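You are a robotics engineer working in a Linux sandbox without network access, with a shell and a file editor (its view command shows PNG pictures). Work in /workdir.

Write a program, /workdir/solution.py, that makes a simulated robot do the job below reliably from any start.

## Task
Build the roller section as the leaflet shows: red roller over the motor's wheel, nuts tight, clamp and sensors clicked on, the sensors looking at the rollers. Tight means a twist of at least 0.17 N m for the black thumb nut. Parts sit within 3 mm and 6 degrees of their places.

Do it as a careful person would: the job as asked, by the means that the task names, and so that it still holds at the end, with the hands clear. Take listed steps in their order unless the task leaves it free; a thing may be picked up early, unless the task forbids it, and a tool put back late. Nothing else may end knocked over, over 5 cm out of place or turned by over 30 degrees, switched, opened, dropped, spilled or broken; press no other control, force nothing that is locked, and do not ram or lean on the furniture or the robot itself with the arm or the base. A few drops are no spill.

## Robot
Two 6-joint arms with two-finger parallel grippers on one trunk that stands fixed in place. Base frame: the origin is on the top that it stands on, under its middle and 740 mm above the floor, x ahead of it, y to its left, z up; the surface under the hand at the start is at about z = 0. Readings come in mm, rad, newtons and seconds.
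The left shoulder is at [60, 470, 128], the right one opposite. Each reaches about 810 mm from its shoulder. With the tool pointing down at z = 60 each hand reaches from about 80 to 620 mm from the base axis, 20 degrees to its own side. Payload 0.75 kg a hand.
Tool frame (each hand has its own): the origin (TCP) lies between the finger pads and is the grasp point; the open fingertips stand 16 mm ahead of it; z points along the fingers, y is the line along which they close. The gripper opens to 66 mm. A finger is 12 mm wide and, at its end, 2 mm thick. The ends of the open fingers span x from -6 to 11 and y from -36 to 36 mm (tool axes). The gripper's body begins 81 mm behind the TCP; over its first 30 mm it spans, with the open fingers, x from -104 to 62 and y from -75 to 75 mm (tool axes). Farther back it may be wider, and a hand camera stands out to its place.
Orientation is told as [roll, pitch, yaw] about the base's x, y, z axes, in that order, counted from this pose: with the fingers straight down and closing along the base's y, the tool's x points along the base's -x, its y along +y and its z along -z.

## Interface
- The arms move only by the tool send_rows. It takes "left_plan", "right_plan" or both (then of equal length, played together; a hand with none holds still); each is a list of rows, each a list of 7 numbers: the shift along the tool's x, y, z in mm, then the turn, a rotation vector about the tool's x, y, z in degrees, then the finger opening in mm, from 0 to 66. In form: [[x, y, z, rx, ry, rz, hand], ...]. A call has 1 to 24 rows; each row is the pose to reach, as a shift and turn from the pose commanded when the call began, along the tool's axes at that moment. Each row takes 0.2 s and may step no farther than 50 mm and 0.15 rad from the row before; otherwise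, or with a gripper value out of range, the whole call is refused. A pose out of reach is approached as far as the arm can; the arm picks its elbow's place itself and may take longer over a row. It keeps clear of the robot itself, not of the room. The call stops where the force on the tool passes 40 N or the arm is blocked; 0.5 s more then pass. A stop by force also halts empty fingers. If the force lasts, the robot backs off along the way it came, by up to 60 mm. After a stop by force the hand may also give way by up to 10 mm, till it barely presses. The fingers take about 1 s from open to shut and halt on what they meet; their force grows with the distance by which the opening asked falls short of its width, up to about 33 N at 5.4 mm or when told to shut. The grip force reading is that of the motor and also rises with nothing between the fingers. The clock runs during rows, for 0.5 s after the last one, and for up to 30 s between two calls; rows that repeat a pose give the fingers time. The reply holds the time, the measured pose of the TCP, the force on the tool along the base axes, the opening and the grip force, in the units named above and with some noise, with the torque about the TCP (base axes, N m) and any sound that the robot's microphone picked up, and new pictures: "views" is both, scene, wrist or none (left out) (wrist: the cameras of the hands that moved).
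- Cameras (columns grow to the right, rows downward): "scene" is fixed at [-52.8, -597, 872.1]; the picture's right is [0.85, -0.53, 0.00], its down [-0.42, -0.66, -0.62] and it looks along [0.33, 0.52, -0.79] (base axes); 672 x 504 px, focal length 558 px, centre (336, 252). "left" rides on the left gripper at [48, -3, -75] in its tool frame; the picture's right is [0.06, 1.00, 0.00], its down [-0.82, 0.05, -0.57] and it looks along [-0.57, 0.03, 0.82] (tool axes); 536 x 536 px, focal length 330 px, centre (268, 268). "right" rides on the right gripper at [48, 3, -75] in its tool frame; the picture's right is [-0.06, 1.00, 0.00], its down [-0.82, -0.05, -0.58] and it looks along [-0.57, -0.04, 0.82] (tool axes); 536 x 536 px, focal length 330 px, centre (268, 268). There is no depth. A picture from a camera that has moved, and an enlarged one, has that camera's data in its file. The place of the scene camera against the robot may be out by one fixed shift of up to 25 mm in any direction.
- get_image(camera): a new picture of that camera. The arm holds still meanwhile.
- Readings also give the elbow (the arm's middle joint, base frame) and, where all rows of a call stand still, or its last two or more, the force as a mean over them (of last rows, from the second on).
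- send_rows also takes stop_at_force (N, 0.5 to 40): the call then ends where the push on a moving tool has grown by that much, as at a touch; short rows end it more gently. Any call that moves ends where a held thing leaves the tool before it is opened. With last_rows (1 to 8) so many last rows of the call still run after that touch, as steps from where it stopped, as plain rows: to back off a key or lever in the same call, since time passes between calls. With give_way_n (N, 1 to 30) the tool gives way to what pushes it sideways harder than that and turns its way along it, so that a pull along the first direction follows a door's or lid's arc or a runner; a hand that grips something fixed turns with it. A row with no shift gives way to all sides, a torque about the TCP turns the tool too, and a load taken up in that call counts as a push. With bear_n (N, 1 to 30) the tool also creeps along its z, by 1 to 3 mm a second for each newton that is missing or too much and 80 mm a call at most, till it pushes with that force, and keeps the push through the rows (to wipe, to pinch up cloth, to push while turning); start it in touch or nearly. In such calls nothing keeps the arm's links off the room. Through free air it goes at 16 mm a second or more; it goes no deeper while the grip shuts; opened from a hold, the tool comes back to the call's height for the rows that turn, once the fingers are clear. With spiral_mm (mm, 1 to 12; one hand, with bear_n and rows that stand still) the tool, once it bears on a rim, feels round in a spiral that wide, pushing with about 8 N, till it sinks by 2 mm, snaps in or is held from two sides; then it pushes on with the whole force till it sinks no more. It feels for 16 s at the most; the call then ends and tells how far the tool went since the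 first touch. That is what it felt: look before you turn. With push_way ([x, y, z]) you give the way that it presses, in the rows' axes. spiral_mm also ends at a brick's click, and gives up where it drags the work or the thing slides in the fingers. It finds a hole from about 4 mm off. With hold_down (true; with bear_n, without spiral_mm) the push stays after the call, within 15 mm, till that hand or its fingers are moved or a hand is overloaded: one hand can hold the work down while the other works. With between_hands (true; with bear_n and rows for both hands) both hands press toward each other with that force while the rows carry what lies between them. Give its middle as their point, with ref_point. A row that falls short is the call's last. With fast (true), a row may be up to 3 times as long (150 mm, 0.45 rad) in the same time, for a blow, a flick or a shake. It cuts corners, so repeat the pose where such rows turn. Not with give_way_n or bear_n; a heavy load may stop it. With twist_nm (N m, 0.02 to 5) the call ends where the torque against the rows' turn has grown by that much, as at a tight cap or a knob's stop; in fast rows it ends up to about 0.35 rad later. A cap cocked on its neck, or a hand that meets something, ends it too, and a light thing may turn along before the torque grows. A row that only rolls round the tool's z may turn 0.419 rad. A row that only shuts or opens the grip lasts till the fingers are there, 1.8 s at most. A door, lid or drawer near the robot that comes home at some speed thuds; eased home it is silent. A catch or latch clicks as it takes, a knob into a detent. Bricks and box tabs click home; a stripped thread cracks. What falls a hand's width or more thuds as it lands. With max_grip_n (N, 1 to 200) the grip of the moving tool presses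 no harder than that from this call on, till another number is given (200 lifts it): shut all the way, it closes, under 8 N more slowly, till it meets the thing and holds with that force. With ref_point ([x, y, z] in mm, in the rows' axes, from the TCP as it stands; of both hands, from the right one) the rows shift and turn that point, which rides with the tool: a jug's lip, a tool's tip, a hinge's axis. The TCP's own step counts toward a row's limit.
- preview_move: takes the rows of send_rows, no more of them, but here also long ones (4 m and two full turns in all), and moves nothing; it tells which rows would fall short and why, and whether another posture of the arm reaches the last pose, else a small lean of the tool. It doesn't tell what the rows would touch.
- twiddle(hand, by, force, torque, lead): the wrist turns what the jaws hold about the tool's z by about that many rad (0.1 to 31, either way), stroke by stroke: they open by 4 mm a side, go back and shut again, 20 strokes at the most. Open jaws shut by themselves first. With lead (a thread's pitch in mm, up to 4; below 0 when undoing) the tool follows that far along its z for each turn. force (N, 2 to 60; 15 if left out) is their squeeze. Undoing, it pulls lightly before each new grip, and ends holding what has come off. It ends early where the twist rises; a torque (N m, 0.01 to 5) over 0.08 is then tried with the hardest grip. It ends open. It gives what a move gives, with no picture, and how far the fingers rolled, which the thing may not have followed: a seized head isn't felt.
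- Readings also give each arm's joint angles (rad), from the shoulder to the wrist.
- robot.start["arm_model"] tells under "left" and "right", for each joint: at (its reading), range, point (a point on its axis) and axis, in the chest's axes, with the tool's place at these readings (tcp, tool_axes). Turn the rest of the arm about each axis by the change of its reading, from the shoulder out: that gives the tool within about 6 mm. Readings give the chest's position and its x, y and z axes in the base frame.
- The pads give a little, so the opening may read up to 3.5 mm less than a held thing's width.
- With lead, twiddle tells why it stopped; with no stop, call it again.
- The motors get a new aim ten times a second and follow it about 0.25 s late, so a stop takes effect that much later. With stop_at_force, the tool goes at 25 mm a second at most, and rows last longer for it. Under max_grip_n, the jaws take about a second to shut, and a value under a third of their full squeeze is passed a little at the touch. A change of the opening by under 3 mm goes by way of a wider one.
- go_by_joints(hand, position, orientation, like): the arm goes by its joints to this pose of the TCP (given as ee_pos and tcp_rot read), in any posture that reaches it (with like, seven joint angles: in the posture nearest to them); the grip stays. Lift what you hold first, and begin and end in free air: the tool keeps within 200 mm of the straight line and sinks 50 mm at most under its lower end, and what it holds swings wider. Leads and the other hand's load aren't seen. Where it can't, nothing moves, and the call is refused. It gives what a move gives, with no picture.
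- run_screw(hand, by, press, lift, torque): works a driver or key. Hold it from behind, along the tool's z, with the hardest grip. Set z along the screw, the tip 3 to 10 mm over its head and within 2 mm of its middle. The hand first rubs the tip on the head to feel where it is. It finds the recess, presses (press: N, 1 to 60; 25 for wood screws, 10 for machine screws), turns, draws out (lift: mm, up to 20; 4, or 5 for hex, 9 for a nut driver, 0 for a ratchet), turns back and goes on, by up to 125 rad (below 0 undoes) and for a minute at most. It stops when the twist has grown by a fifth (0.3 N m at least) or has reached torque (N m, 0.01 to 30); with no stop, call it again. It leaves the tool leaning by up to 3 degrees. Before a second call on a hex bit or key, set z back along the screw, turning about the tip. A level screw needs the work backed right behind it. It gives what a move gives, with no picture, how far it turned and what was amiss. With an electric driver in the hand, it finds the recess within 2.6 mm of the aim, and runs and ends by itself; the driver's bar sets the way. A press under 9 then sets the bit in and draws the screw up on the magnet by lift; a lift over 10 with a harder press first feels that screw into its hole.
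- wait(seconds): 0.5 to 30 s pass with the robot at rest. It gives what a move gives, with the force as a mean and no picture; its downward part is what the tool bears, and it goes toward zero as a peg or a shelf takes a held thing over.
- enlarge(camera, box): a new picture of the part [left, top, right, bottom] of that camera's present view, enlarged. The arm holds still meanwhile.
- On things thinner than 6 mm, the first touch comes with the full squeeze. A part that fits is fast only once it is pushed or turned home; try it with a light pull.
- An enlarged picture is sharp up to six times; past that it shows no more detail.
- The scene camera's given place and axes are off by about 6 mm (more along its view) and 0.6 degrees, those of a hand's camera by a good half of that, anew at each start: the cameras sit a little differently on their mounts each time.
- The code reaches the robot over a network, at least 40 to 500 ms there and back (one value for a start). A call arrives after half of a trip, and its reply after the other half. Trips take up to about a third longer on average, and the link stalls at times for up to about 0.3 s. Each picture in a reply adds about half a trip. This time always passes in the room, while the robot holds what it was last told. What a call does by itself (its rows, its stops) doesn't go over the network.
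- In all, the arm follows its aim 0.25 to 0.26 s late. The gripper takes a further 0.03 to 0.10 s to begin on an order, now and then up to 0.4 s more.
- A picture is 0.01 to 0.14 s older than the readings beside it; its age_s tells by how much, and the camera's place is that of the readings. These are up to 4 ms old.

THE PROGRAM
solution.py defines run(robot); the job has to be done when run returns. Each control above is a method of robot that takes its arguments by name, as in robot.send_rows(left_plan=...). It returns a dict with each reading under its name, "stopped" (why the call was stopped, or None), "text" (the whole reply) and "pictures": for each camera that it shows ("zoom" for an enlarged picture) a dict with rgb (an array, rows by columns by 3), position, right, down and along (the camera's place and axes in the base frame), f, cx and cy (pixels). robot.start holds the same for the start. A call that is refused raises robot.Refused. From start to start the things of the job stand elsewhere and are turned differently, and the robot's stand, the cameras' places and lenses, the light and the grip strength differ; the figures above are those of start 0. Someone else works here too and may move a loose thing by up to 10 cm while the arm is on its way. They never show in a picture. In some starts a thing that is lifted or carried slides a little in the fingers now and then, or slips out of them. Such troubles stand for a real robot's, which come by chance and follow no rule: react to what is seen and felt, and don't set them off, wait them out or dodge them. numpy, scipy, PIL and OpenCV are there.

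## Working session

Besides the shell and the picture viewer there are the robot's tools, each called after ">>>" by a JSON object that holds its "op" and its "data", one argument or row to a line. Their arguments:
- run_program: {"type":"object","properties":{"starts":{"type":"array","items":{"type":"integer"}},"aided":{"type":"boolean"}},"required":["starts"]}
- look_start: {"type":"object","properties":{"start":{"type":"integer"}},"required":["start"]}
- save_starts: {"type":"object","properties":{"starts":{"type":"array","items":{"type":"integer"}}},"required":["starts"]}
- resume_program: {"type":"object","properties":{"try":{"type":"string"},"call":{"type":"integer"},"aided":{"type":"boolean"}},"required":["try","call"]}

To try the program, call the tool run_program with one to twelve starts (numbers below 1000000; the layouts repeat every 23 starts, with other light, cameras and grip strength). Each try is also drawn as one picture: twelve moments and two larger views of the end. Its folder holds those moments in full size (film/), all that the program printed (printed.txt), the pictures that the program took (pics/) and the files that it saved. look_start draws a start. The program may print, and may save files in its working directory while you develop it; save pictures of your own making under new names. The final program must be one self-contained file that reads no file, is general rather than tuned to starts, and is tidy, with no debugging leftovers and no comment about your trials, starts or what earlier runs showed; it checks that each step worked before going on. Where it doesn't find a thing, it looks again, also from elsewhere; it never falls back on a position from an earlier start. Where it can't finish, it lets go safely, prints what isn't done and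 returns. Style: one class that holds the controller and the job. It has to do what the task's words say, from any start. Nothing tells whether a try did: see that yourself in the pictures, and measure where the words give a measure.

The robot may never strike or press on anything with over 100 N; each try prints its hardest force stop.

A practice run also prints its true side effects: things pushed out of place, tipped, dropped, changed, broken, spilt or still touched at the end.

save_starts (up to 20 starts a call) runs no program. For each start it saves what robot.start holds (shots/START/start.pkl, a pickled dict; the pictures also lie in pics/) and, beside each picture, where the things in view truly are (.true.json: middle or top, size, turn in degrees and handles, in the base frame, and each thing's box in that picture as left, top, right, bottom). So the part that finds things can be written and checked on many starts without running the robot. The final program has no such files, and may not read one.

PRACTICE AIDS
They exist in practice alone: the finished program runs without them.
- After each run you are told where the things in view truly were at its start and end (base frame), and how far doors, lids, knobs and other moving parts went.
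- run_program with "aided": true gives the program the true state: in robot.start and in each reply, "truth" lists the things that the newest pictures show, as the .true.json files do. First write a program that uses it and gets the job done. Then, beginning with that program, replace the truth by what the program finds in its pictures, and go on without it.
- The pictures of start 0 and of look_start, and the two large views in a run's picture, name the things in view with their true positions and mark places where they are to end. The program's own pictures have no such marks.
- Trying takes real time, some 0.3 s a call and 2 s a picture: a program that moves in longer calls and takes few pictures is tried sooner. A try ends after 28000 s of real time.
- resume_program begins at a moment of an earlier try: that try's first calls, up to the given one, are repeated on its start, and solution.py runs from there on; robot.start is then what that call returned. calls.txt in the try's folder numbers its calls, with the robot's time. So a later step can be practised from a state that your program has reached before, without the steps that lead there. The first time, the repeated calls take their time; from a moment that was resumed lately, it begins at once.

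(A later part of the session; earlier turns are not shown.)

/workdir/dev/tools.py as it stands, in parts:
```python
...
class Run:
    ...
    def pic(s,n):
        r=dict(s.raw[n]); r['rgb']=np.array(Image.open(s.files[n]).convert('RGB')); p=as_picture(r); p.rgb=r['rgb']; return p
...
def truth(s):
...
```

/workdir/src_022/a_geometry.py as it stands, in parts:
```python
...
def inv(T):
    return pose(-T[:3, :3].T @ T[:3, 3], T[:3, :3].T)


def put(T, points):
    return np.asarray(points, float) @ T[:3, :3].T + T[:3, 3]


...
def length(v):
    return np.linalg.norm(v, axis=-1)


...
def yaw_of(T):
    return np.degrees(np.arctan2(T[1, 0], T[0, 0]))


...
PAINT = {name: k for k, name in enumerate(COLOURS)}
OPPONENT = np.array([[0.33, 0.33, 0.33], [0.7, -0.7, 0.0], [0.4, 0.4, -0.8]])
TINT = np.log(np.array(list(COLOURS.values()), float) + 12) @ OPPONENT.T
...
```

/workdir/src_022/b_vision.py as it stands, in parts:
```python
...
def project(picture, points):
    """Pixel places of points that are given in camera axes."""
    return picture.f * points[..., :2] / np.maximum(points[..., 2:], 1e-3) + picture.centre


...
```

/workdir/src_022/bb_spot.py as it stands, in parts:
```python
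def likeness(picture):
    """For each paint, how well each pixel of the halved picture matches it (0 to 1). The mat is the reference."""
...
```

```bash
cd /workdir; cat src/c2_move.py src/hook.py src/build.py src/experiments.py
```

```text
    # ------------------------------------------------------------ moving
    def joints_for(self, arm, T, near=None):
        """The joint readings at which the tool truly has this pose, or None."""
        chain, goal, q = arm.chain, T @ inv(arm.tool.T), near
        if near is None:
            q = np.array([0.0, 0.2, 1.3, 0.0, 1.6, 0.0])
            heading = lambda P: np.arctan2(*(P[:2, 3] - chain.point[0, :2])[::-1])
            q[0] = (heading(goal) - heading(forward(chain, q)[0])) * chain.axis[0, 2]
            now, J, _ = forward(chain, q)
            q[ROLL] = between(now, goal)[3:] @ J[3:, ROLL]
        true = backward(chain, goal, q)
        if true is None:
            return None
        if near is None:
            true[ROLL] = wrap(true[ROLL], 2 * np.pi)
        q = true - arm.wrist.errors[:6]
        return true - self.bend(arm, q) @ arm.wrist.errors

    def reaches(self, arm, T, elbow=0.6):
        """The joint readings for a pose that is well within reach, or None. The upper arm mustn't lean far back."""
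        q = self.joints_for(arm, T)
        if q is not None and q[ELBOW] > elbow and q[SHOULDER] > -0.75:
            if (q > arm.chain.limits[:, 0] + 0.1).all() and (q < arm.chain.limits[:, 1] - 0.1).all():
                return q
        return None

    def foot_gap(self, arm, q, opening, aside=0.0):
        """How far the fingers are from the zone round the arm's foot that the robot keeps them out of."""
        edges = [(3 - 2 * t + e * (5 + 16 * t), aside + s * (5 + opening / 2), 16 - 66 * t)
                 for t in np.linspace(0, 1, 7) for e in (-1, 1) for s in (-1, 1)]
        points = put(forward(arm.chain, self.aim_for(arm, q))[0], edges) - arm.foot
        return length(np.maximum(np.c_[length(points[:, :2]) - 103, points[:, 2] - 59.5], 0)).min() - 24

    def wall_gap(self, arm, q):
        """How far the top of the upper arm, which leans back for a near pose, is from the side wall."""
        _, J, points = forward(arm.chain, q)
        top = points[SHOULDER, 1] + 300 * np.sin(q[SHOULDER]) * np.cross(J[3:, SHOULDER], UP)[1]
        return self.middle + SIDE_WALL - 30 - top

    def keep_off(self):
        return [moved(s, flat(0, self.middle)) for s in ROOM] + STANDS

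    def aim_for(self, arm, q, way=0.0):
        """The joint aims that hold the arm at q, or that bring it there against friction going this way."""
        return q - SAG * weight_torques(arm.chain, q) - arm.drag[:, 0] + way * (FRICTION + arm.drag[:, 1])

    def play(self, arm, poses, **options):
        """Sends commanded poses as the rows of one call."""
        rows = [six(inv(arm.aim) @ T) * np.r_[1, 1, 1, [180 / np.pi] * 3] for T in poses]
        plan = [row.round(6).tolist() + [float(arm.opening)] for row in rows]
        self.read(self.robot.send_rows(**{arm.side + "_plan": plan}, **options))
        arm.aim, arm.parked = poses[-1], False
        if self.reply["stopped"] or "out of reach" in self.reply["text"]:
            arm.aim = self.tool_reading(self.reply, arm.side)
            raise RuntimeError(f"the {arm.side} arm didn't get there: {self.reply['stopped'] or 'out of reach'}")

    def send(self, arm, aims, **options):
        """Plays joint aims, in rows that are short enough."""
        poses = [arm.aim]
        for aim in aims:
            last = poses[-1]
            change = six(inv(last) @ forward(arm.chain, aim)[0])
            n = int(max(length(change[:3]) / 48, length(change[3:]) / (0.42 if "fast" in options else 0.14))) + 1
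            poses += [last @ step(change * k / n) for k in range(1, n + 1)]
        for k in range(1, len(poses), 20):
            self.play(arm, poses[k:k + 20], **options)

    def jump(self, arm, q):
        """Goes to these joint readings by the robot's own path, which also makes the commanded pose known."""
        T = forward(arm.chain, self.aim_for(arm, q))[0]
        angles = Rotation.from_matrix(T[:3, :3] @ TOOL_DOWN).as_euler("xyz")
        self.read(self.robot.go_by_joints(hand=arm.side, position=T[:3, 3].tolist(), orientation=angles.tolist(),
                                          like=np.insert(q, 2, 0.0).tolist()))
        arm.aim = self.tool_reading(self.reply, arm.side) if self.reply["stopped"] else T

    def start_afresh(self, arm, lift):
        """Lifts the tool, makes sure of its commanded pose and forgets what was learned about the friction."""
        with contextlib.suppress(RuntimeError):
            self.move(arm, raised(self.where(arm.tool), lift), pace=10, free=False)
        arm.drag, arm.drag_cov = np.zeros((6, 2)), DRAG_COV.copy()
        self.jump(arm, arm.q)

    def drive(self, arm, path, free=True):
        """Leads the joints along a path and leaves them in the middle of their friction. In free air it learns it."""
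        aims, way, last, begin = [], np.zeros(6), arm.q, arm.q
        for q in path:
            moves = np.abs(q - last) > 3e-4
            way, last = np.where(moves, np.sign(q - last), way), np.where(moves, q, last)
            aims.append(self.aim_for(arm, q, way))
        self.send(arm, aims + [aims[-1]] * 2 + [self.aim_for(arm, path[-1])])
        for j in np.flatnonzero(way * free):
            slope, cov = np.array([1.0, -way[j]]), arm.drag_cov[j]
            noise = SCATTER[j] * (1 if abs(path[-1][j] - begin[j]) < 0.03 else 2)
            gain = cov @ slope / (slope @ cov @ slope + noise ** 2)
            arm.drag[j] += gain * np.clip(arm.q[j] - path[-1][j], -FRICTION[j] - noise, FRICTION[j] + noise)
            arm.drag[j, 1] = np.clip(arm.drag[j, 1], -0.6 * FRICTION[j], FRICTION[j])
            cov -= np.outer(gain, slope @ cov)

    def line(self, arm, q, A, B, pace):
        """Joint readings along the straight line from pose A, at q, to pose B, as near as reach and wall allow."""
        inward = unit((arm.chain.point[0] - B[:3, 3]) * (1, 1, 0))
        ends = (self.joints_for(arm, pose(inward * short) @ B) for short in range(0, 80, 8))
        end = next((end for end in ends if end is not None and end[ELBOW] > 0.35), None)
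        if end is None:
            raise RuntimeError(f"the {arm.side} arm can't reach there")
        turn = max(np.abs(end - q).max(), length(between(A, B)[3:]))
        n = int(1.3 * max(length(B[:3, 3] - A[:3, 3]) / pace, turn / 0.13)) + 2
        path, first, last = [], *(forward(arm.chain, at)[0] for at in (q, end))
        for t in np.arange(1, n + 1) / n:
            t -= 0.05 * np.sin(2 * np.pi * t)
            near = q + t * (end - q)
            T = pose(first[:3, 3] + t * (last[:3, 3] - first[:3, 3]), forward(arm.chain, near)[0][:3, :3])
            outward = unit((T[:3, 3] - arm.foot) * (1, 1, 0))
            tries = (backward(arm.chain, pose(outward * wide) @ T, near) for wide in range(0, 150, 3))
            path.append(next((at for at in tries if at is not None and self.wall_gap(arm, at) > 0), near))
        return path

    def move(self, arm, *goals, pace=35.0, free=True):
        """Takes the tool through these poses along straight lines."""
        path, A = [arm.q], self.where(arm.tool)
        for B in goals:
            path += self.line(arm, path[-1], A, B, pace)
            A = B
        self.drive(arm, path[1:], free)

    def servo(self, arm, goal, points=((0, 0, 0),), tolerance=0.4, gap=0.0):
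        """Lines these points of the tool up with where they are at the goal, which a dip by the gap then reaches.

        Small moves scatter, so it uses few joints and goes on till one comes out well.
        """
        arms = np.asarray(points, float) @ goal[:3, :3].T
        rows = [np.c_[np.eye(3), -skew(r)] / [[tolerance], [tolerance], [1.5]] / np.sqrt(len(arms)) for r in arms]
        rows = np.vstack(rows + [np.c_[np.zeros((3, 3)), np.eye(3) / np.radians(1.5)]])
        for count in range(20):
            J = forward(arm.chain, arm.q)[1]
            swing, height = J[:, SHOULDER] / J[2, SHOULDER], np.eye(6)[2]
            W = np.vstack([rows - np.outer(rows @ swing, height), height / 1.8])
            miss = W @ (between(self.where(arm.tool), goal) + gap * swing)
            if length(miss) < 1 + 0.04 * count + 0.2 * max(0, count - 12):
                return
            options = []
            for chosen in list(itertools.product((False, True), repeat=6))[1:]:
                j, change = np.flatnonzero(chosen), np.zeros(6)
                A = W @ J[:, j]
                change[j] = np.linalg.lstsq(A, miss, rcond=None)[0]
                options.append((length(A @ change[j] - miss) ** 2 + 0.5 * ((A * SCATTER[j]) ** 2).sum(), change))
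            self.drive(arm, [arm.q + min(options, key=lambda option: option[0])[1]])
        raise RuntimeError(f"the {arm.side} arm doesn't settle")

    def dip(self, arm, depth):
        """Lowers the tool by the shoulder alone, so that the other joints stay where they are."""
        change = -depth / forward(arm.chain, arm.q)[1][2, SHOULDER] * np.eye(6)[SHOULDER]
        self.drive(arm, [arm.q + change * t for t in (0.5, 1.0)], free=depth < 0)

    def bearing(self, arm, force):
        """The joint aims at which the tool, where it stands, pushes straight down with this force (N)."""
        lead = -force * forward(arm.chain, arm.q)[1][2] * 1e-3 / STIFFNESS
        return self.aim_for(arm, arm.q, np.clip(lead / FRICTION, -1, 1) * (np.arange(6) < 3)) + lead

    def press(self, arm, force):
        """Pushes down, then eases off to a light touch, slowly enough that the hand doesn't spring up."""
        self.send(arm, [self.bearing(arm, force * t) for t in (0.2, 0.4, 0.6, 0.8, 1, 1, 1)])
        self.send(arm, [self.bearing(arm, light) for light in np.linspace(force, 2, 7)[1:]])

    def roll(self, arm, angle, force=0.0):
        """Turns the upright tool clockwise, pushing down with this force. Returns the twist (N m) that it meets."""
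        way = -np.sign(forward(arm.chain, arm.q)[1][5, ROLL])
        aim = self.bearing(arm, force) + way * angle * np.eye(6)[ROLL]
        self.send(arm, [aim] * 2, fast=True)
        return way * (aim - self.aim_for(arm, arm.q))[ROLL] * STIFFNESS[ROLL]

    def set_fingers(self, arm, opening):
        arm.opening = opening
        self.play(arm, [arm.aim])

    def relief(self):
        """The height of the known things on a 5 mm grid, widened by a margin."""
        things = [node for node in self.things() if all(node is not arm.held for arm in self.arms)]
        solids = [put(T, s.corners) for node in things for T in [self.where(node)] for s in node.kind.model.solids]
        solids.sort(key=lambda corners: corners[:, 2].max())
        heights = draw(np.zeros((300, 180), np.float32), [c[:, :2] / 5 + (10, 150) for c in solids],
                       [float(c[:, 2].max()) for c in solids])
        return cv2.dilate(heights, cv2.getStructuringElement(cv2.MORPH_ELLIPSE, (9, 9)))

    def headroom(self, arm, A, B):
        """The height at which the tool, with what it holds, clears everything between two poses."""
        points = np.array([(x, s * (max(arm.width, arm.opening) / 2 + y), z)
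                           for s in (-1, 0, 1) for x, y, z in ((3, 2, 16), (-12, 14, -15), (15, 14, -15))])
        if arm.held:
            points = np.vstack([points, put(arm.held.T, arm.held.kind.model.rows[::20, :3])])
        relief, need = self.relief(), 0.0
        q = self.joints_for(arm, A)
        poses = [A, B] + [forward(arm.chain, at)[0] for at in self.line(arm, arm.q if q is None else q, A, B, 20)]
        for T in poses:
            P = put(T, points)
            column, row = np.clip(P[:, :2] / 5 + (10, 150), 0, (179, 299)).astype(int).T
            floor = np.maximum(relief[row, column], 25 if arm.held else 60)
            need = max(need, (floor - P[:, 2]).max() + T[2, 3] + 16)
        return need

    def route(self, arm, goal):
        """Poses that lead up as far as needed, across and down to the goal, wide of the back wall and the foot."""
        way = [self.where(arm.tool), goal]
        if length(way[0][:2, 3] - goal[:2, 3]) > 80:
            for T in way[:]:
                out = (T[:3, 3] - arm.foot) * (1, 1, 0)
                if T[0, 3] > 500 or length(out) < 190:
                    way.insert(-1, pose((440 - T[0, 3], 0, 0) if T[0, 3] > 500 else unit(out) * 215 - out) @ T)
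        needs = [self.headroom(arm, A, B) for A, B in zip(way, way[1:])]
        lifts = [max(0, max(needs[max(0, k - 1):k + 1]) - T[2, 3]) for k, T in enumerate(way)]
        high = [raised(T, lift) for T, lift in zip(way, lifts)]
        return high[int(lifts[0] < 3):len(high) - int(lifts[-1] < 3)] + [goal]

    def travel(self, arm, goal):
        """Takes an arm to the goal, with the other one out of its way."""
        for other in self.arms:
            if other is not arm:
                self.park(other)
        self.move(arm, *self.route(arm, goal))

    def park(self, arm):
        if not arm.parked:
            goal = flat(290, 400 * arm.sign, 190, -20 * arm.sign) @ pose(turn=TOOL_DOWN)
            self.move(arm, *self.route(arm, goal))
            arm.parked = True

    def view(self, arm, at, distance, yaw=0.0, pitches=(10, 0, -10, -20, -30), lean=0.0):
        """Takes the camera to where it has this point in the clear part of its picture; False if it can't."""
        ray = arm.camera.T[:3, :3] @ unit(np.array([0, -0.33, 1.0]))
        for pitch in pitches:
            R = (turned(z=yaw) @ turned(lean, pitch))[:3, :3] @ TOOL_DOWN
            T = pose(at - R @ (arm.camera.T[:3, 3] + distance * ray), R)
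            q, hand = self.reaches(arm, T), put(T, hand_points(WIDE))
            room = min(clearance(self.keep_off(), hand).min(), hand[:, 2].min())
            if q is not None and min(room, self.foot_gap(arm, q, WIDE), self.wall_gap(arm, q)) > 15:
                arm.opening = WIDE
                self.travel(arm, T)
                return True
        return False

import pickle, time, traceback, sys, copy
from PIL import Image
np.set_printoptions(suppress=True, linewidth=200, precision=2)
LOG = dict(drive=[], meas=[], pics=[], calls=[])
_f = open('dev.txt', 'w')
def say(*a):
    print(*a, file=_f, flush=True)
def s6(v): return '[' + ' '.join('%.2f' % x for x in v[:3]) + ' | ' + ' '.join('%.2f' % x for x in np.degrees(v[3:])) + ']'
class Spy:
    def __init__(s, robot): s._r = robot; s.start = robot.start; s.Refused = robot.Refused; s.n = 0; s.t = 0; s.raw = []
    def __getattr__(s, name):
        f = getattr(s._r, name)
        def g(**k):
            s.n += 1
            r = f(**k)
            s.t = r.get('t', s.t)
            for p in r.get('pictures', {}).values(): s.raw.append({a: b for a, b in p.items() if a != 'rgb'}); s.raw[-1]['n'] = s.n
            LOG['calls'].append((s.n, name, k, {a: b for a, b in r.items() if a not in ('pictures', 'truth')}))
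            t = r.get('text', '')
            extra = [l for l in t.split('\n') if l and 'joints allow' not in l and 'stops so far' not in l and not l.startswith(('t:', 'left_', 'right_', 'chest', 'picture', 'Picture'))]
            if (r.get('stopped') or extra): say('   #%d %s:' % (s.n, name), r.get('stopped'), ' / '.join(extra)[:400])
            return r
        return g
class Dev(RollerSection):
    def look(s, arm):
        p = super().look(arm)
        p.n = s.robot.n
        return p
    def measure(s, arm, pictures, node, *a, **k):
        f = super().measure(arm, pictures, node, *a, **k)
        name = 'fingers' if node is arm.tool else 'plate' if node is s.plate else node.name
        ns = [getattr(pictures, 'n', 0)]
        rec = dict(n=ns, side=arm.side, name=name, T=f.T, guess=f.T @ inv(step(f.move)), S=f.S, cov=f.cov, support=f.support, count=f.count, q=arm.q.copy(), width=arm.width,
                   camera=s.where(arm.camera), mount=arm.camera.T.copy(), held=arm.held.name if arm.held else None, taken=False, wide=np.any(f.more),
                   things=[(p.name, s.where(p), p.parent is s.plate, p is node) for p in s.parts if p.known], plate=s.where(s.plate))
        f.rec = rec; LOG['meas'].append(rec)
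        say('   pic', ns, arm.side[0], name, 'sup %.2f n %d' % (f.support, f.count), 'move', s6(f.move), 'sd', s6(np.sqrt(np.diag(f.cov))), 'wide' if np.any(f.more) else '')
        return f
    def accept(s, f):
        f.rec['taken'] = True
        super().accept(f)
    def drive(s, arm, path, free=True):
        q0, drag = arm.q.copy(), arm.drag.copy()
        try: super().drive(arm, path, free)
        finally: LOG['drive'].append(dict(n=s.robot.n, side=arm.side, q0=q0, path=np.array(path), q=arm.q.copy(), drag=drag, free=free, held=arm.held.name if arm.held else None))
    def servo(s, arm, goal, *a, **k):
        n, m0 = s.robot.n, between(s.where(arm.tool), goal)
        ok = super().servo(arm, goal, *a, **k)
        say('   #%d servo' % s.robot.n, s.robot.n - n, 'calls from', s6(m0), 'to', s6(between(s.where(arm.tool), goal)))
        return ok
    def mount(s, *a, **k):
        state = {a: b for a, b in vars(s).items() if a not in ('robot', 'reply')}
        first = not os.path.exists('state_%d.pkl' % s.done)
        if first: pickle.dump(state, open('state_%d.pkl' % s.done, 'wb'))
        say('==== step' if first else '==== again', s.done, a[0], 'call', s.robot.n)
        try: super().mount(*a, **k)
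        except Exception as e:
            say('  !!! mount', type(e).__name__, e); print('[%d %s]' % (s.done, str(e)[:28])); raise
    def set_fingers(s, arm, opening):
        super().set_fingers(arm, opening)
        if arm.held or arm.grasp.width != 24: say('   #%d fingers' % s.robot.n, opening, '->', arm.width, s.reply[arm.side + '_finger_force'])
    def roll(s, arm, angle, force=0.0):
        t = super().roll(arm, angle, force)
        if angle > 0: say('   #%d roll %.2f twist %.2f' % (s.robot.n, angle, t), 'tool', s6(six(inv(s.where(s.plate)) @ s.where(arm.tool)))[:22], 'w', arm.width)
        return t
    def sight(s, arm, guides):
        super().sight(arm, guides)
        say('   held in plate', s6(six(inv(s.where(s.plate)) @ s.where(arm.held))), 'F', s.reply[arm.side + '_ft_force'], 'w', arm.width)
    def pick(s, way):
        say('#%d t=%.0f cpu=%.0f pick' % (s.robot.n, s.robot.t, time.process_time()), way.arm.side, way.part.name, 'cost %.2f' % way.cost, s6(between(pose(turn=TOOL_DOWN), way.part.T @ way.turn @ way.grasp.T)), 'w', way.grasp.width, 'at', way.part.T[:3, 3], 'aside', way.aside, 'RELAY' if way.spot is not None else '')
        ok = super().pick(way)
        say('   picked', ok)
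        return ok
def _wrap(name):
    f = getattr(RollerSection, name)
    def g(s, *a, **k):
        words = [getattr(x, 'side', None) or getattr(x, 'name', None) or (x if isinstance(x, (str, int, float)) else '') for x in a]
        say('#%d t=%.0f cpu=%.0f %s' % (s.robot.n, s.robot.t, time.process_time(), name), *words)
        try: return f(s, *a, **k)
        except RuntimeError as e:
            say('  !! %s: %s' % (name, e)); raise
    setattr(Dev, name, g)
for _n in ('find_plate', 'calibrate', 'survey', 'insert', 'set_down', 'release', 'press', 'tighten', 'inspect', 'search', 'relays', 'recover', 'start_afresh', 'dip', 'fetch', 'push_home', 'withdraw'):
    if hasattr(RollerSection, _n): _wrap(_n)
exec(open('/workdir/src/experiments.py').read())
def run(robot):
    spy = Spy(robot)
    if len(DEV) > 1 and DEV[1].endswith('.pkl'):
        job = Dev.__new__(Dev); vars(job).update(pickle.load(open(DEV.pop(1), 'rb'))); job.robot = spy
        for p in job.parts: p.kind = KINDS[p.name]
        job.plate.kind = PLATE; job.reply = robot.start
    else: job = Dev(spy)
    try:
        globals()[DEV[0]](job, *DEV[1:]) if DEV else job.build()
    except Exception:
        say(traceback.format_exc()); print(traceback.format_exc()[-300:])
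    finally:
        for a in job.arms: say(a.side, 'errors', np.degrees(a.wrist.errors[:6]), a.wrist.errors[6:12] * 100, np.degrees(a.wrist.errors[12:]), 'mount', s6(six(inv(a.mount) @ a.camera.T)), 'drag', (a.drag.T * 1000).round(1).tolist())
        say('plate', s6(six(job.plate.T)))
        for p in job.parts: say(p.name, p.known, s6(six(job.where(p))), 'mounted ' + s6(six(inv(p.seat) @ p.T)) if p.seat is not None else '')
        say('calls', spy.n, 't', spy.t, 'cpu', time.process_time())
        LOG['raw'] = spy.raw; LOG['chains'] = {a.side: vars(a.chain) for a in job.arms}; LOG['mounts'] = {a.side: a.mount for a in job.arms}
        pickle.dump(LOG, open('log.pkl', 'wb'))
import sys
parts=['a_geometry.py','ab_models.py','b_vision.py','bb_spot.py','c1_belief.py','c2_move.py','c3_find.py','c4_job.py']
import os
src=''.join(open('/workdir/src/'+p).read() for p in parts if os.path.exists('/workdir/src/'+p))
open('/workdir/dev/sol.py','w').write(src)
if len(sys.argv)>1:
    mode=sys.argv[1]
    if mode=='final': open('/workdir/solution.py','w').write(src)
    else: open('/workdir/solution.py','w').write("import os\nos.environ['OMP_NUM_THREADS']='1';os.environ['OPENBLAS_NUM_THREADS']='1'\n"+src+'\n\nDEV='+repr(sys.argv[2:])+'\n'+open('/workdir/src/hook.py').read())
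def steps(job, *which):
    if not job.plate.known:
        job.prepare(); job.attempt(job.find_plate)
        for arm in job.arms: job.attempt(job.calibrate, arm)
        job.attempt(job.survey)
    for k in [k for w in which for k in range(int(w.split('-')[0]), int(w.split('-')[-1]) + 1)]:
        job.done = k
        name, seat, carriers = STEPS[k]
        if any(p.seat is None for p in job.parts if p.name in carriers): continue
        try: job.attempt(job.mount, *STEPS[k]); print(k, end=' ')
        except RuntimeError as e:
            say('FAILED', k, e); print('[%d FAILED]' % k, end=' '); job.attempt(job.recover)
    job.attempt(job.withdraw)
    job.done += 1
    pickle.dump({a: b for a, b in vars(job).items() if a not in ('robot', 'reply')}, open('state_%d.pkl' % job.done, 'wb'))
```

```bash
cd /workdir/dev; cat tools.py cut.py v.py; grep -n "====\|!!" ../runs/022_start91/dev.txt | head -40; grep -n clamp ../runs/022_start91/dev.txt | head -40
```

```text
import os; os.environ['OMP_NUM_THREADS']='1'; os.environ['OPENBLAS_NUM_THREADS']='1'
from sol import *
import pickle,time,glob,json,sys
from PIL import Image, ImageDraw
np.set_printoptions(suppress=True,linewidth=200,precision=2)
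def overlay(pic,items,others=(),scale=1,rot=True,text=None):
    im=Image.fromarray(np.clip(pic.soft,0,255).astype(np.uint8)).resize(tuple(int(x) for x in pic.size*scale),Image.BICUBIC); d=ImageDraw.Draw(im)
    for k,(m,T) in enumerate(items):
        e=visible_edges(pic,m,T,list(others)+[it for j,it in enumerate(items) if j!=k],gap=4)
        for u,v in e.uv*scale: d.rectangle([u-.5,v-.5,u+.5,v+.5],fill=[(255,255,0),(0,255,255),(255,128,0)][k%3])
    if rot: im=im.rotate(180)
    if text: ImageDraw.Draw(im).text((3,3),text,fill=(255,255,255))
    return im
def mont(ims,cols,out='/tmp/a.png',size=None):
    if size: ims=[i.resize((size,int(size*i.height/i.width)),Image.LANCZOS) for i in ims]
    w=max(i.width for i in ims);h=max(i.height for i in ims)
    M=Image.new('RGB',(cols*w,h*((len(ims)+cols-1)//cols)))
    for k,im in enumerate(ims): M.paste(im,((k%cols)*w,(k//cols)*h))
    M.save(out)
def readT(r,h): return pose(r[h+'_ee_pos'],Rotation.from_euler('xyz',r[h+'_tcp_rot']).as_matrix()@TOOL_DOWN)
def start(s): return pickle.load(open(f'/workdir/shots/{s}/start.pkl','rb'))

class Run:
    def __init__(s, name):
        s.dir='/workdir/runs/'+name; s.log=pickle.load(open(s.dir+'/log.pkl','rb'))
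        files=sorted(f for f in glob.glob(s.dir+'/pics/*.png') if not os.path.basename(f).startswith('000')); files.sort(key=lambda f:int(os.path.basename(f).split('_')[0]))
        s.raw={r['n']:r for r in s.log['raw']}
        s.files=dict(zip(sorted(s.raw),files)); s.meas=s.log['meas']
        if len(files)!=len(s.raw): print('mismatch',len(files),len(s.raw))
    def pic(s,n):
        r=dict(s.raw[n]); r['rgb']=np.array(Image.open(s.files[n]).convert('RGB')); p=as_picture(r); p.rgb=r['rgb']; return p
    def im(s,n,rot=True):
        im=Image.open(s.files[n]).convert('RGB'); im=im.rotate(180) if rot else im
        ImageDraw.Draw(im).text((3,3),str(n),fill=(255,255,0)); return im
NAMES={'gear motor':'motor','pink side frame':'pink frame','green side frame':'green frame','red drive roller':'red roller','steel roller':'steel roller','guide rail':'rail','end stop':'stop','motor clamp':'clamp','black thumb nut':'nut','end sensor':'sensor'}
def truth(s):
    T={}
    for f in glob.glob(f'/workdir/shots/{s%23}/pics/*.true.json'):
        for t in json.load(open(f))['things']: T[(t['name'],tuple(t['centre']))]=t
    out=[]
    for t in T.values():
        if t['name'] not in NAMES: continue
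        n=NAMES[t['name']]; k=KINDS[n]; c=k.model.corners; mid=(c.min(0)+c.max(0))/2
        out.append((n,flat(t['centre'][0],t['centre'][1],k.rests[0],t['yaw'])@pose((-mid[0],-mid[1],0))))
    return out
def show(r,n,names=None,scale=1,last=True):
    """overlay of accepted (or last) fits in picture n"""
    p=r.pic(n); ms={}
    for m in r.meas:
        if m['n'][0]==n and m['name']!='fingers' and (names is None or m['name'] in names):
            key=(m['name'],tuple((m['guess'][:3,3]/20).round()))
            if m['taken'] or key not in ms or not ms[key]['taken']: ms[key]=m
    ms=list(ms.values())
    if not ms: return r.im(n)
    items=[((PLATE if m['name']=='plate' else KINDS[m['name']]).model,m['T']) for m in ms]
    m=ms[0]; view=inv(m['camera'])
    oth=[(fingers(round(m['width']*2)/2),inv(m['mount']))]+[(KINDS[a].model,view@T) for a,T,mo,me in m['things'] if not any(length((view@T)[:3,3]-x['guess'][:3,3])<12 for x in ms)]
    return overlay(p,items,oth,scale,text=str(n)+' '+' '.join('%s %.2f'%(m['name'],m['support']) for m in ms))

COLS=[(230,50,50),(40,170,40),(50,80,240),(230,160,0),(170,50,200),(0,180,180),(0,0,0),(130,130,130)]
def plot(series,title='',size=(780,230),ylim=None,dots=False):
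    im=Image.new('RGB',size,'white'); d=ImageDraw.Draw(im); W,H=size
    X=np.concatenate([np.asarray(x,float) for x,y in series]); Y=np.concatenate([np.asarray(y,float) for x,y in series])
    x0,x1=X.min(),X.max()+1e-9; y0,y1=ylim or (Y.min(),Y.max()+1e-9)
    fx=lambda x:35+(np.asarray(x)-x0)/(x1-x0)*(W-45); fy=lambda y:H-14-(np.asarray(y)-y0)/(y1-y0)*(H-28)
    for v in np.linspace(y0,y1,5): d.line([35,fy(v),W-10,fy(v)],fill=(215,215,215)); d.text((2,fy(v)-5),'%.3g'%v,fill=0)
    for v in np.linspace(x0,x1,6): d.text((fx(v)-12,H-12),'%.4g'%v,fill=0)
    for k,(x,y) in enumerate(series):
        P=list(zip(fx(x),fy(y)))
        if dots:
            for u,v in P: d.ellipse([u-1,v-1,u+1,v+1],fill=COLS[k%8])
        else: d.line(P,fill=COLS[k%8])
    d.text((40,1),title,fill=0); return im
"""cut.py RUN step [from] [count]: the log of one step, short"""
import sys,re
t=open('/workdir/runs/%s/dev.txt'%sys.argv[1]).read()
p=[p for p in re.split(r'==== step ',t)[1:] if p.split()[0]==sys.argv[2]][0].split('\n')
p=[re.sub(r' sd \[.*?\]| t=\d+ cpu=\d+','',l)[:int(sys.argv[5]) if len(sys.argv)>5 else 170] for l in p]
a=int(sys.argv[3]) if len(sys.argv)>3 else 0; n=int(sys.argv[4]) if len(sys.argv)>4 else 60
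print('\n'.join('%d %s'%(k+a,l) for k,l in enumerate(p[a:a+n])))
"""v.py RUN cols scale n n ... [box=l,t,r,b] [raw] [names=a,b]"""
from tools import *
r=Run(sys.argv[1]); cols=int(sys.argv[2]); sc=float(sys.argv[3])
opt=dict(a.split('=') for a in sys.argv[4:] if '=' in a); ims=[]
for a in sys.argv[4:]:
    if '=' in a: continue
    raw=a.endswith('r'); n=int(a.rstrip('r')); n=min(r.files,key=lambda k:abs(k-n))
    if raw: im=Image.open(r.files[n]).convert('RGB').rotate(180).resize((int(536*sc),)*2,Image.BICUBIC)
    else: im=show(r,n,opt['names'].split(',') if 'names' in opt else None,max(1,int(sc))).resize((int(536*sc),)*2,Image.BICUBIC)
    if 'box' in opt: im=im.crop([int(float(x)*sc) for x in opt['box'].split(',')])
    if 'gain' in opt: im=im.point(lambda v:int(255*(v/255)**float(opt['gain'])))
    ImageDraw.Draw(im).text((3,13),str(n),fill=(255,255,0)); ims.append(im)
mont(ims,cols)
130:==== step 0 motor call 91
185:==== step 1 clamp call 138
222:  !! fetch: no clamp is found
223:  !!! mount RuntimeError no clamp is found
226:==== again 1 clamp call 190
262:  !! fetch: no clamp is found
263:  !!! mount RuntimeError no clamp is found
266:==== again 1 clamp call 242
303:  !! fetch: no clamp is found
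304:  !!! mount RuntimeError no clamp is found
307:==== again 1 clamp call 294
345:  !! fetch: no clamp is found
346:  !!! mount RuntimeError no clamp is found
349:==== again 1 clamp call 345
388:  !! fetch: no clamp is found
389:  !!! mount RuntimeError no clamp is found
392:==== again 1 clamp call 397
430:  !! fetch: no clamp is found
431:  !!! mount RuntimeError no clamp is found
434:==== again 1 clamp call 448
470:  !! fetch: no clamp is found
471:  !!! mount RuntimeError no clamp is found
61:   pic [53] l clamp sup 0.31 n 35 move [0.15 -3.80 0.05 | 0.04 0.00 2.97] sd [0.29 0.32 0.66 | 0.24 0.23 0.85] 
62:   pic [53] l clamp sup 0.19 n 34 move [5.02 -2.75 -0.11 | -0.03 -0.00 -5.32] sd [0.62 0.50 0.79 | 0.25 0.23 1.14] 
93:   pic [61] l clamp sup 0.32 n 25 move [2.30 -0.97 -0.06 | 0.01 0.01 6.34] sd [1.51 0.54 1.18 | 0.26 0.26 1.56] 
94:   pic [61] l clamp sup 0.25 n 28 move [4.34 -3.71 -0.68 | -0.05 -0.04 -3.77] sd [2.14 0.51 1.26 | 0.26 0.25 1.82] 
102:   pic [63] l clamp sup 0.26 n 30 move [0.59 -0.11 0.06 | 0.01 -0.04 0.20] sd [0.27 0.66 0.67 | 0.23 0.22 0.84] 
103:   pic [63] l clamp sup 0.27 n 26 move [11.19 -2.99 -0.58 | -0.07 -0.03 -4.39] sd [0.71 0.93 0.77 | 0.23 0.23 1.34] 
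105:   pic [65] l clamp sup 0.16 n 32 move [1.91 -6.86 0.21 | -0.01 -0.13 -5.91] sd [0.24 0.58 0.79 | 0.24 0.24 0.41] 
111:   pic [72] l clamp sup 0.45 n 14 move [2.53 -5.04 0.00 | 0.04 0.01 8.55] sd [0.44 0.53 0.52 | 0.22 0.22 1.19] 
112:   pic [72] l clamp sup 0.33 n 30 move [1.64 -6.13 0.07 | -0.01 0.01 -0.59] sd [0.50 0.39 0.51 | 0.22 0.22 1.24] 
114:   pic [75] r clamp sup 0.17 n 13 move [-3.86 2.13 -0.04 | 0.00 -0.00 -0.19] sd [0.52 2.22 0.72 | 0.22 0.23 1.40] 
117:   pic [79] r clamp sup 0.33 n 23 move [1.13 -1.99 -0.17 | -0.02 -0.03 0.14] sd [0.48 1.70 0.91 | 0.23 0.22 0.88] 
118:   pic [79] r clamp sup 0.55 n 16 move [1.15 4.05 -0.35 | 0.02 -0.02 3.07] sd [0.47 2.08 1.03 | 0.23 0.23 1.17] 
119:   pic [79] r clamp sup 0.43 n 21 move [5.93 3.75 -0.45 | 0.05 0.01 -3.51] sd [0.36 1.49 0.88 | 0.23 0.23 0.95] 
185:==== step 1 clamp call 138
186:#138 t=363 cpu=72 fetch clamp 
193:   pic [149] r clamp sup 0.25 n 13 move [-2.72 2.29 -0.09 | 0.01 0.01 -1.55] sd [0.57 2.66 0.71 | 0.22 0.23 1.82] 
196:   pic [153] r clamp sup 0.35 n 22 move [3.57 9.00 0.72 | 0.05 -0.06 -7.27] sd [0.54 1.84 0.86 | 0.22 0.22 0.91] 
197:   pic [153] r clamp sup 0.19 n 13 move [-5.12 -6.43 0.81 | -0.04 0.04 0.11] sd [0.71 2.00 0.95 | 0.23 0.22 1.36] 
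198:   pic [153] r clamp sup 0.39 n 23 move [5.84 3.03 -0.27 | 0.01 0.02 -3.65] sd [0.34 1.40 0.81 | 0.22 0.22 0.90] 
205:   pic [169] l clamp sup 0.34 n 34 move [0.48 -1.79 0.10 | 0.02 0.03 -3.56] sd [0.28 0.32 0.62 | 0.23 0.22 0.86] 
206:   pic [169] l clamp sup 0.20 n 34 move [5.21 -2.12 -0.06 | -0.02 0.02 -6.16] sd [0.60 0.46 0.75 | 0.23 0.22 1.14] 
211:   pic [177] l clamp sup 0.27 n 22 move [2.21 1.20 -0.25 | 0.01 -0.02 7.63] sd [1.45 0.72 1.10 | 0.25 0.25 1.65] 
212:   pic [177] l clamp sup 0.25 n 27 move [3.20 5.36 -0.84 | -0.01 -0.07 -0.13] sd [2.05 0.46 1.20 | 0.26 0.24 2.04] 
214:   pic [179] l clamp sup 0.22 n 27 move [-0.83 4.82 0.01 | 0.01 -0.01 -0.51] sd [0.33 0.64 0.64 | 0.23 0.22 1.00] 
216:   pic [181] l clamp sup 0.09 n 37 move [0.68 3.93 -0.18 | 0.03 -0.10 4.07] sd [0.19 0.63 0.77 | 0.24 0.24 0.43] 
220:   pic [188] l clamp sup 0.32 n 14 move [3.35 -5.51 -0.01 | 0.03 0.01 -0.09] sd [0.39 0.63 0.51 | 0.22 0.22 1.17] 
221:   pic [188] l clamp sup 0.33 n 31 move [1.78 -3.90 0.07 | -0.01 0.01 -0.33] sd [0.50 0.46 0.50 | 0.22 0.22 1.14] 
222:  !! fetch: no clamp is found
223:  !!! mount RuntimeError no clamp is found
226:==== again 1 clamp call 190
227:#190 t=492 cpu=86 fetch clamp 
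234:   pic [201] r clamp sup 0.20 n 14 move [-3.52 -0.52 0.03 | 0.01 0.00 -1.05] sd [1.20 1.78 0.69 | 0.22 0.22 3.59] 
237:   pic [205] r clamp sup 0.34 n 25 move [3.86 8.41 0.66 | 0.04 -0.03 -7.37] sd [0.47 2.08 0.87 | 0.22 0.22 0.87] 
238:   pic [205] r clamp sup 0.34 n 22 move [5.89 2.94 -0.31 | 0.03 0.02 -3.34] sd [0.37 1.51 0.83 | 0.22 0.22 0.93] 
245:   pic [221] l clamp sup 0.30 n 32 move [1.29 1.54 -0.04 | 0.01 0.01 11.53] sd [0.27 0.41 0.60 | 0.23 0.22 0.83] 
246:   pic [221] l clamp sup 0.24 n 32 move [1.82 -1.29 -0.03 | -0.01 0.00 -0.59] sd [0.62 0.46 0.72 | 0.23 0.22 1.52] 
251:   pic [229] l clamp sup 0.27 n 30 move [1.19 -4.52 -0.15 | -0.01 -0.03 -2.98] sd [1.42 0.50 1.07 | 0.25 0.25 1.98] 
252:   pic [229] l clamp sup 0.27 n 25 move [2.11 6.68 -0.42 | 0.02 -0.02 -0.06] sd [2.02 0.52 1.18 | 0.25 0.24 1.99] 
254:   pic [231] l clamp sup 0.20 n 29 move [2.38 -2.09 0.03 | -0.03 -0.02 5.66] sd [0.39 0.62 0.63 | 0.22 0.22 0.91] 
255:   pic [231] l clamp sup 0.38 n 28 move [9.88 -11.88 -0.42 | -0.02 -0.00 -0.95] sd [0.68 0.74 0.70 | 0.22 0.22 1.12] 
```

```bash
cd /workdir/dev; python v.py 022_start91 3 1 149r 153r 155r 157r 159r 161r; python - <<'E'
from tools import *
r=Run('022_start91')
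print([n for n in sorted(r.files) if 138<n<190])
print([ (n,T[:3,3].round(),round(yaw_of(T))) for n,T in truth(91)])
E
```

```text
[141, 143, 145, 147, 149, 151, 153, 156, 159, 161, 163, 166, 169, 171, 173, 175, 177, 179, 181, 184, 186, 188]
[('motor', array([ 210., -343.,    0.]), -123), ('pink frame', array([477., 181.,   0.]), -90), ('green frame', array([ 478., -186.,    0.]), -92), ('red roller', array([284., 360.,  15.]), -79), ('steel roller', array([177., 389.,  15.]), -79), ('steel roller', array([186., 340.,  15.]), -79), ('steel roller', array([196., 291.,  15.]), -79), ('steel roller', array([275., 409.,  15.]), -79), ('steel roller', array([294., 311.,  15.]), -79), ('rail', array([314., 225.,   0.]), -7), ('stop', array([606., 333.,   0.]), -103), ('rail', array([ 306., -248.,    0.]), 5), ('stop', array([ 521., -427.,    0.]), -118), ('clamp', array([ 277., -434.,    0.]), -66), ('nut', array([ 403., -321.,    0.]), 98), ('nut', array([ 429., -386.,    0.]), 100)]
```

View /tmp/a.png

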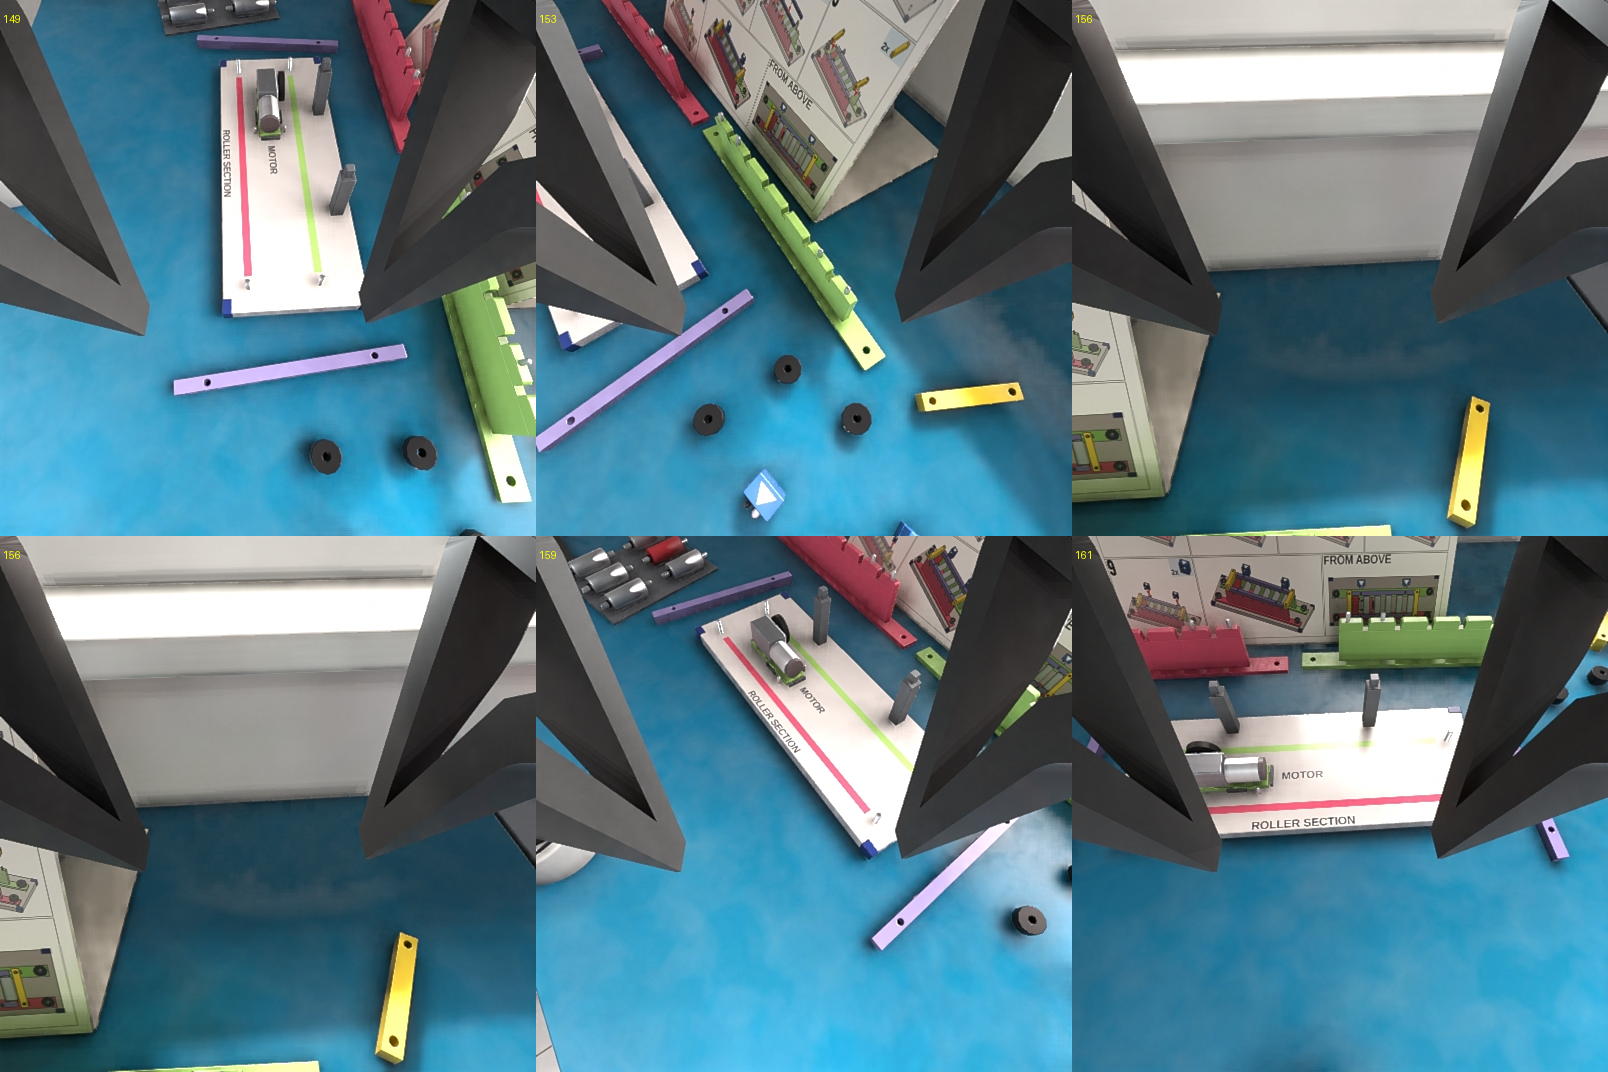

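```bash
cd /workdir/dev; python v.py 022_start91 3 0.8 141r 143r 145r 147r 151r 166r; python - <<'E'
from tools import *
r=Run('022_start91')
for n in [141,143,145,147,149,151,153,159,166]:
    p=r.pic(n); c=put(inv(p.told),np.array([277,-434,17.]))
    print(n, (536-project(p,c)).round(), c[2].round())
E
```

```text
141 [610. 640.] 224.0
143 [376. 895.] 153.0
145 [384. 458.] 262.0
147 [402. 281.] 325.0
149 [289. 667.] 212.0
151 [292. 389.] 283.0
153 [198. 618.] 224.0
159 [586. 568.] 233.0
166 [197. 578.] 234.0
```

View /tmp/a.png

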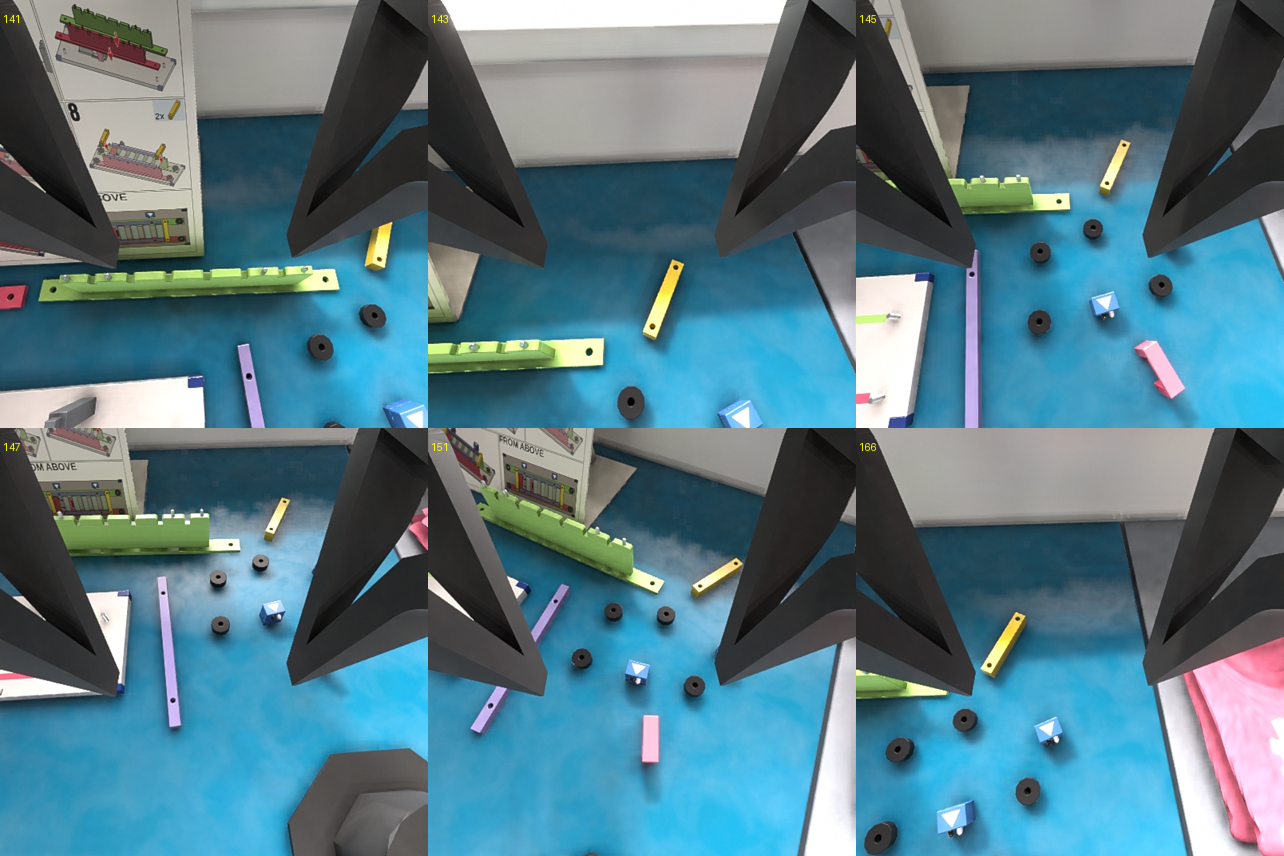

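```bash
cd /workdir/dev; python - <<'E'
from tools import *
r=Run('022_start91')
for n in [145,151]:
    p=r.pic(n); c=put(inv(p.told),np.array([277,-434,35.]))
    uv=project(p,c).astype(int)
    L=likeness(p)
    # find the pinkest px near
    box=p.soft[uv[1]-30:uv[1]+30,uv[0]-30:uv[0]+30].reshape(-1,3)
    pk=box[box[:,0]>box[:,2]+10]
    print(n,np.percentile(pk,[10,50,90],axis=0), 'mat', np.median(box[box[:,0]<box[:,2]-40],0))
    t=np.log(np.median(pk,0)+12)@OPPONENT.T; print(t, TINT[PAINT['pink']], np.log(np.median(box[box[:,0]<box[:,2]-40],0)+12)@OPPONENT.T, TINT[0])
    l=L[PAINT['pink']][uv[1]//2-15:uv[1]//2+15,uv[0]//2-15:uv[0]//2+15]; print(np.percentile(l,[50,80,90,99]))
    tint=np.log(cv2.resize(p.soft,None,fx=.5,fy=.5,interpolation=cv2.INTER_AREA)+12)@OPPONENT.T
    teal = length((tint - TINT[PAINT["mat"]])[..., 1:]) < 0.25
    print(teal.mean(), np.median(tint[teal],0))
E
ls /workdir/dev/*.py | tr '\n' ' '; ls /workdir/runs | tr '\n' ' '
```

```text
145 [[212.28 101.28 128.89]
 [254.55 202.13 226.78]
 [254.96 204.79 229.72]] mat [ 79.53 178.34 217.72]
[5.42 0.15 0.  ] [4.58 0.57 0.15] [ 5.02 -0.51 -0.44] [ 4.34 -0.49 -0.44]
[0.   0.28 0.43 1.  ]
0.3916518155491201 [ 4.8  -0.54 -0.47]
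151 [[244.91 191.71 217.43]
 [254.62 201.94 226.44]
 [254.97 203.73 228.35]] mat [ 77.51 173.85 215.3 ]
[5.42 0.15 0.  ] [4.58 0.57 0.15] [ 5.   -0.51 -0.45] [ 4.34 -0.49 -0.44]
[0.   0.29 0.32 0.8 ]
0.43030184896413454 [ 4.88 -0.56 -0.48]
/workdir/dev/ba.py /workdir/dev/bundle.py /workdir/dev/col.py /workdir/dev/cut.py /workdir/dev/det.py /workdir/dev/det2.py /workdir/dev/det3.py /workdir/dev/dr.py /workdir/dev/dump.py /workdir/dev/ed.py /workdir/dev/ex.py /workdir/dev/kin.py /workdir/dev/label.py /workdir/dev/leaf.py /workdir/dev/mods.py /workdir/dev/mods2.py /workdir/dev/mont.py /workdir/dev/old_c_job.py /workdir/dev/plan_test.py /workdir/dev/sol.py /workdir/dev/st.py /workdir/dev/t1.py /workdir/dev/t10.py /workdir/dev/t11.py /workdir/dev/t12.py /workdir/dev/t13.py /workdir/dev/t2.py /workdir/dev/t20.py /workdir/dev/t21.py /workdir/dev/t22.py /workdir/dev/t23.py /workdir/dev/t24.py /workdir/dev/t3.py /workdir/dev/t30.py /workdir/dev/t31.py /workdir/dev/t32.py /workdir/dev/t4.py /workdir/dev/t40.py /workdir/dev/t41.py /workdir/dev/t42.py /workdir/dev/t43.py /workdir/dev/t44.py /workdir/dev/t45.py /workdir/dev/t46.py /workdir/dev/t47.py /workdir/dev/t5.py /workdir/dev/t50.py /workdir/dev/t51.py /workdir/dev/t52.py /workdir/dev/t53.py /workdir/dev/t54.py /workdir/dev/t55.py /workdir/dev/t56.py /workdir/dev/t57.py /workdir/dev/t6.py /workdir/dev/t60.py /workdir/dev/t61.py /workdir/dev/t62.py /workdir/dev/t63.py /workdir/dev/t64.py /workdir/dev/t65.py /workdir/dev/t66.py /workdir/dev/t67.py /workdir/dev/t68.py /workdir/dev/t69.py /workdir/dev/t7.py /workdir/dev/t70.py /workdir/dev/t71.py /workdir/dev/t72.py /workdir/dev/t73.py /workdir/dev/t74.py /workdir/dev/t8.py /workdir/dev/t80.py /workdir/dev/t81.py /workdir/dev/t82.py /workdir/dev/t83.py /workdir/dev/t84.py /workdir/dev/t85.py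 /workdir/dev/t86.py /workdir/dev/t9.py /workdir/dev/tools.py /workdir/dev/util.py /workdir/dev/v.py /workdir/dev/vis.py 002_start1 004_start0 005_start0 006_start0 007_start0 007_start3 007_start8 008_start0 008_start3 009_start0 009_start3 010_start1 010_start10 010_start2 010_start4 010_start5 010_start6 010_start7 010_start9 011_start0 011_start1 012_start0 013_start0 014_start0 014_start2 014_start3 014_start4 015_start2 016_start2 017_start0 017_start11 017_start12 017_start13 017_start3 017_start8 018_start0 019_start12 020_start26 020_start31 020_start32 020_start33 020_start34 020_start35 020_start36 020_start37 020_start39 020_start40 020_start43 020_start45 021_start54 021_start55 021_start56 021_start58 021_start59 021_start61 021_start63 021_start64 021_start65 021_start66 021_start67 021_start68 022_start70 022_start77 022_start79 022_start83 022_start84 022_start85 022_start86 022_start87 022_start88 022_start89 022_start90 022_start91 
```

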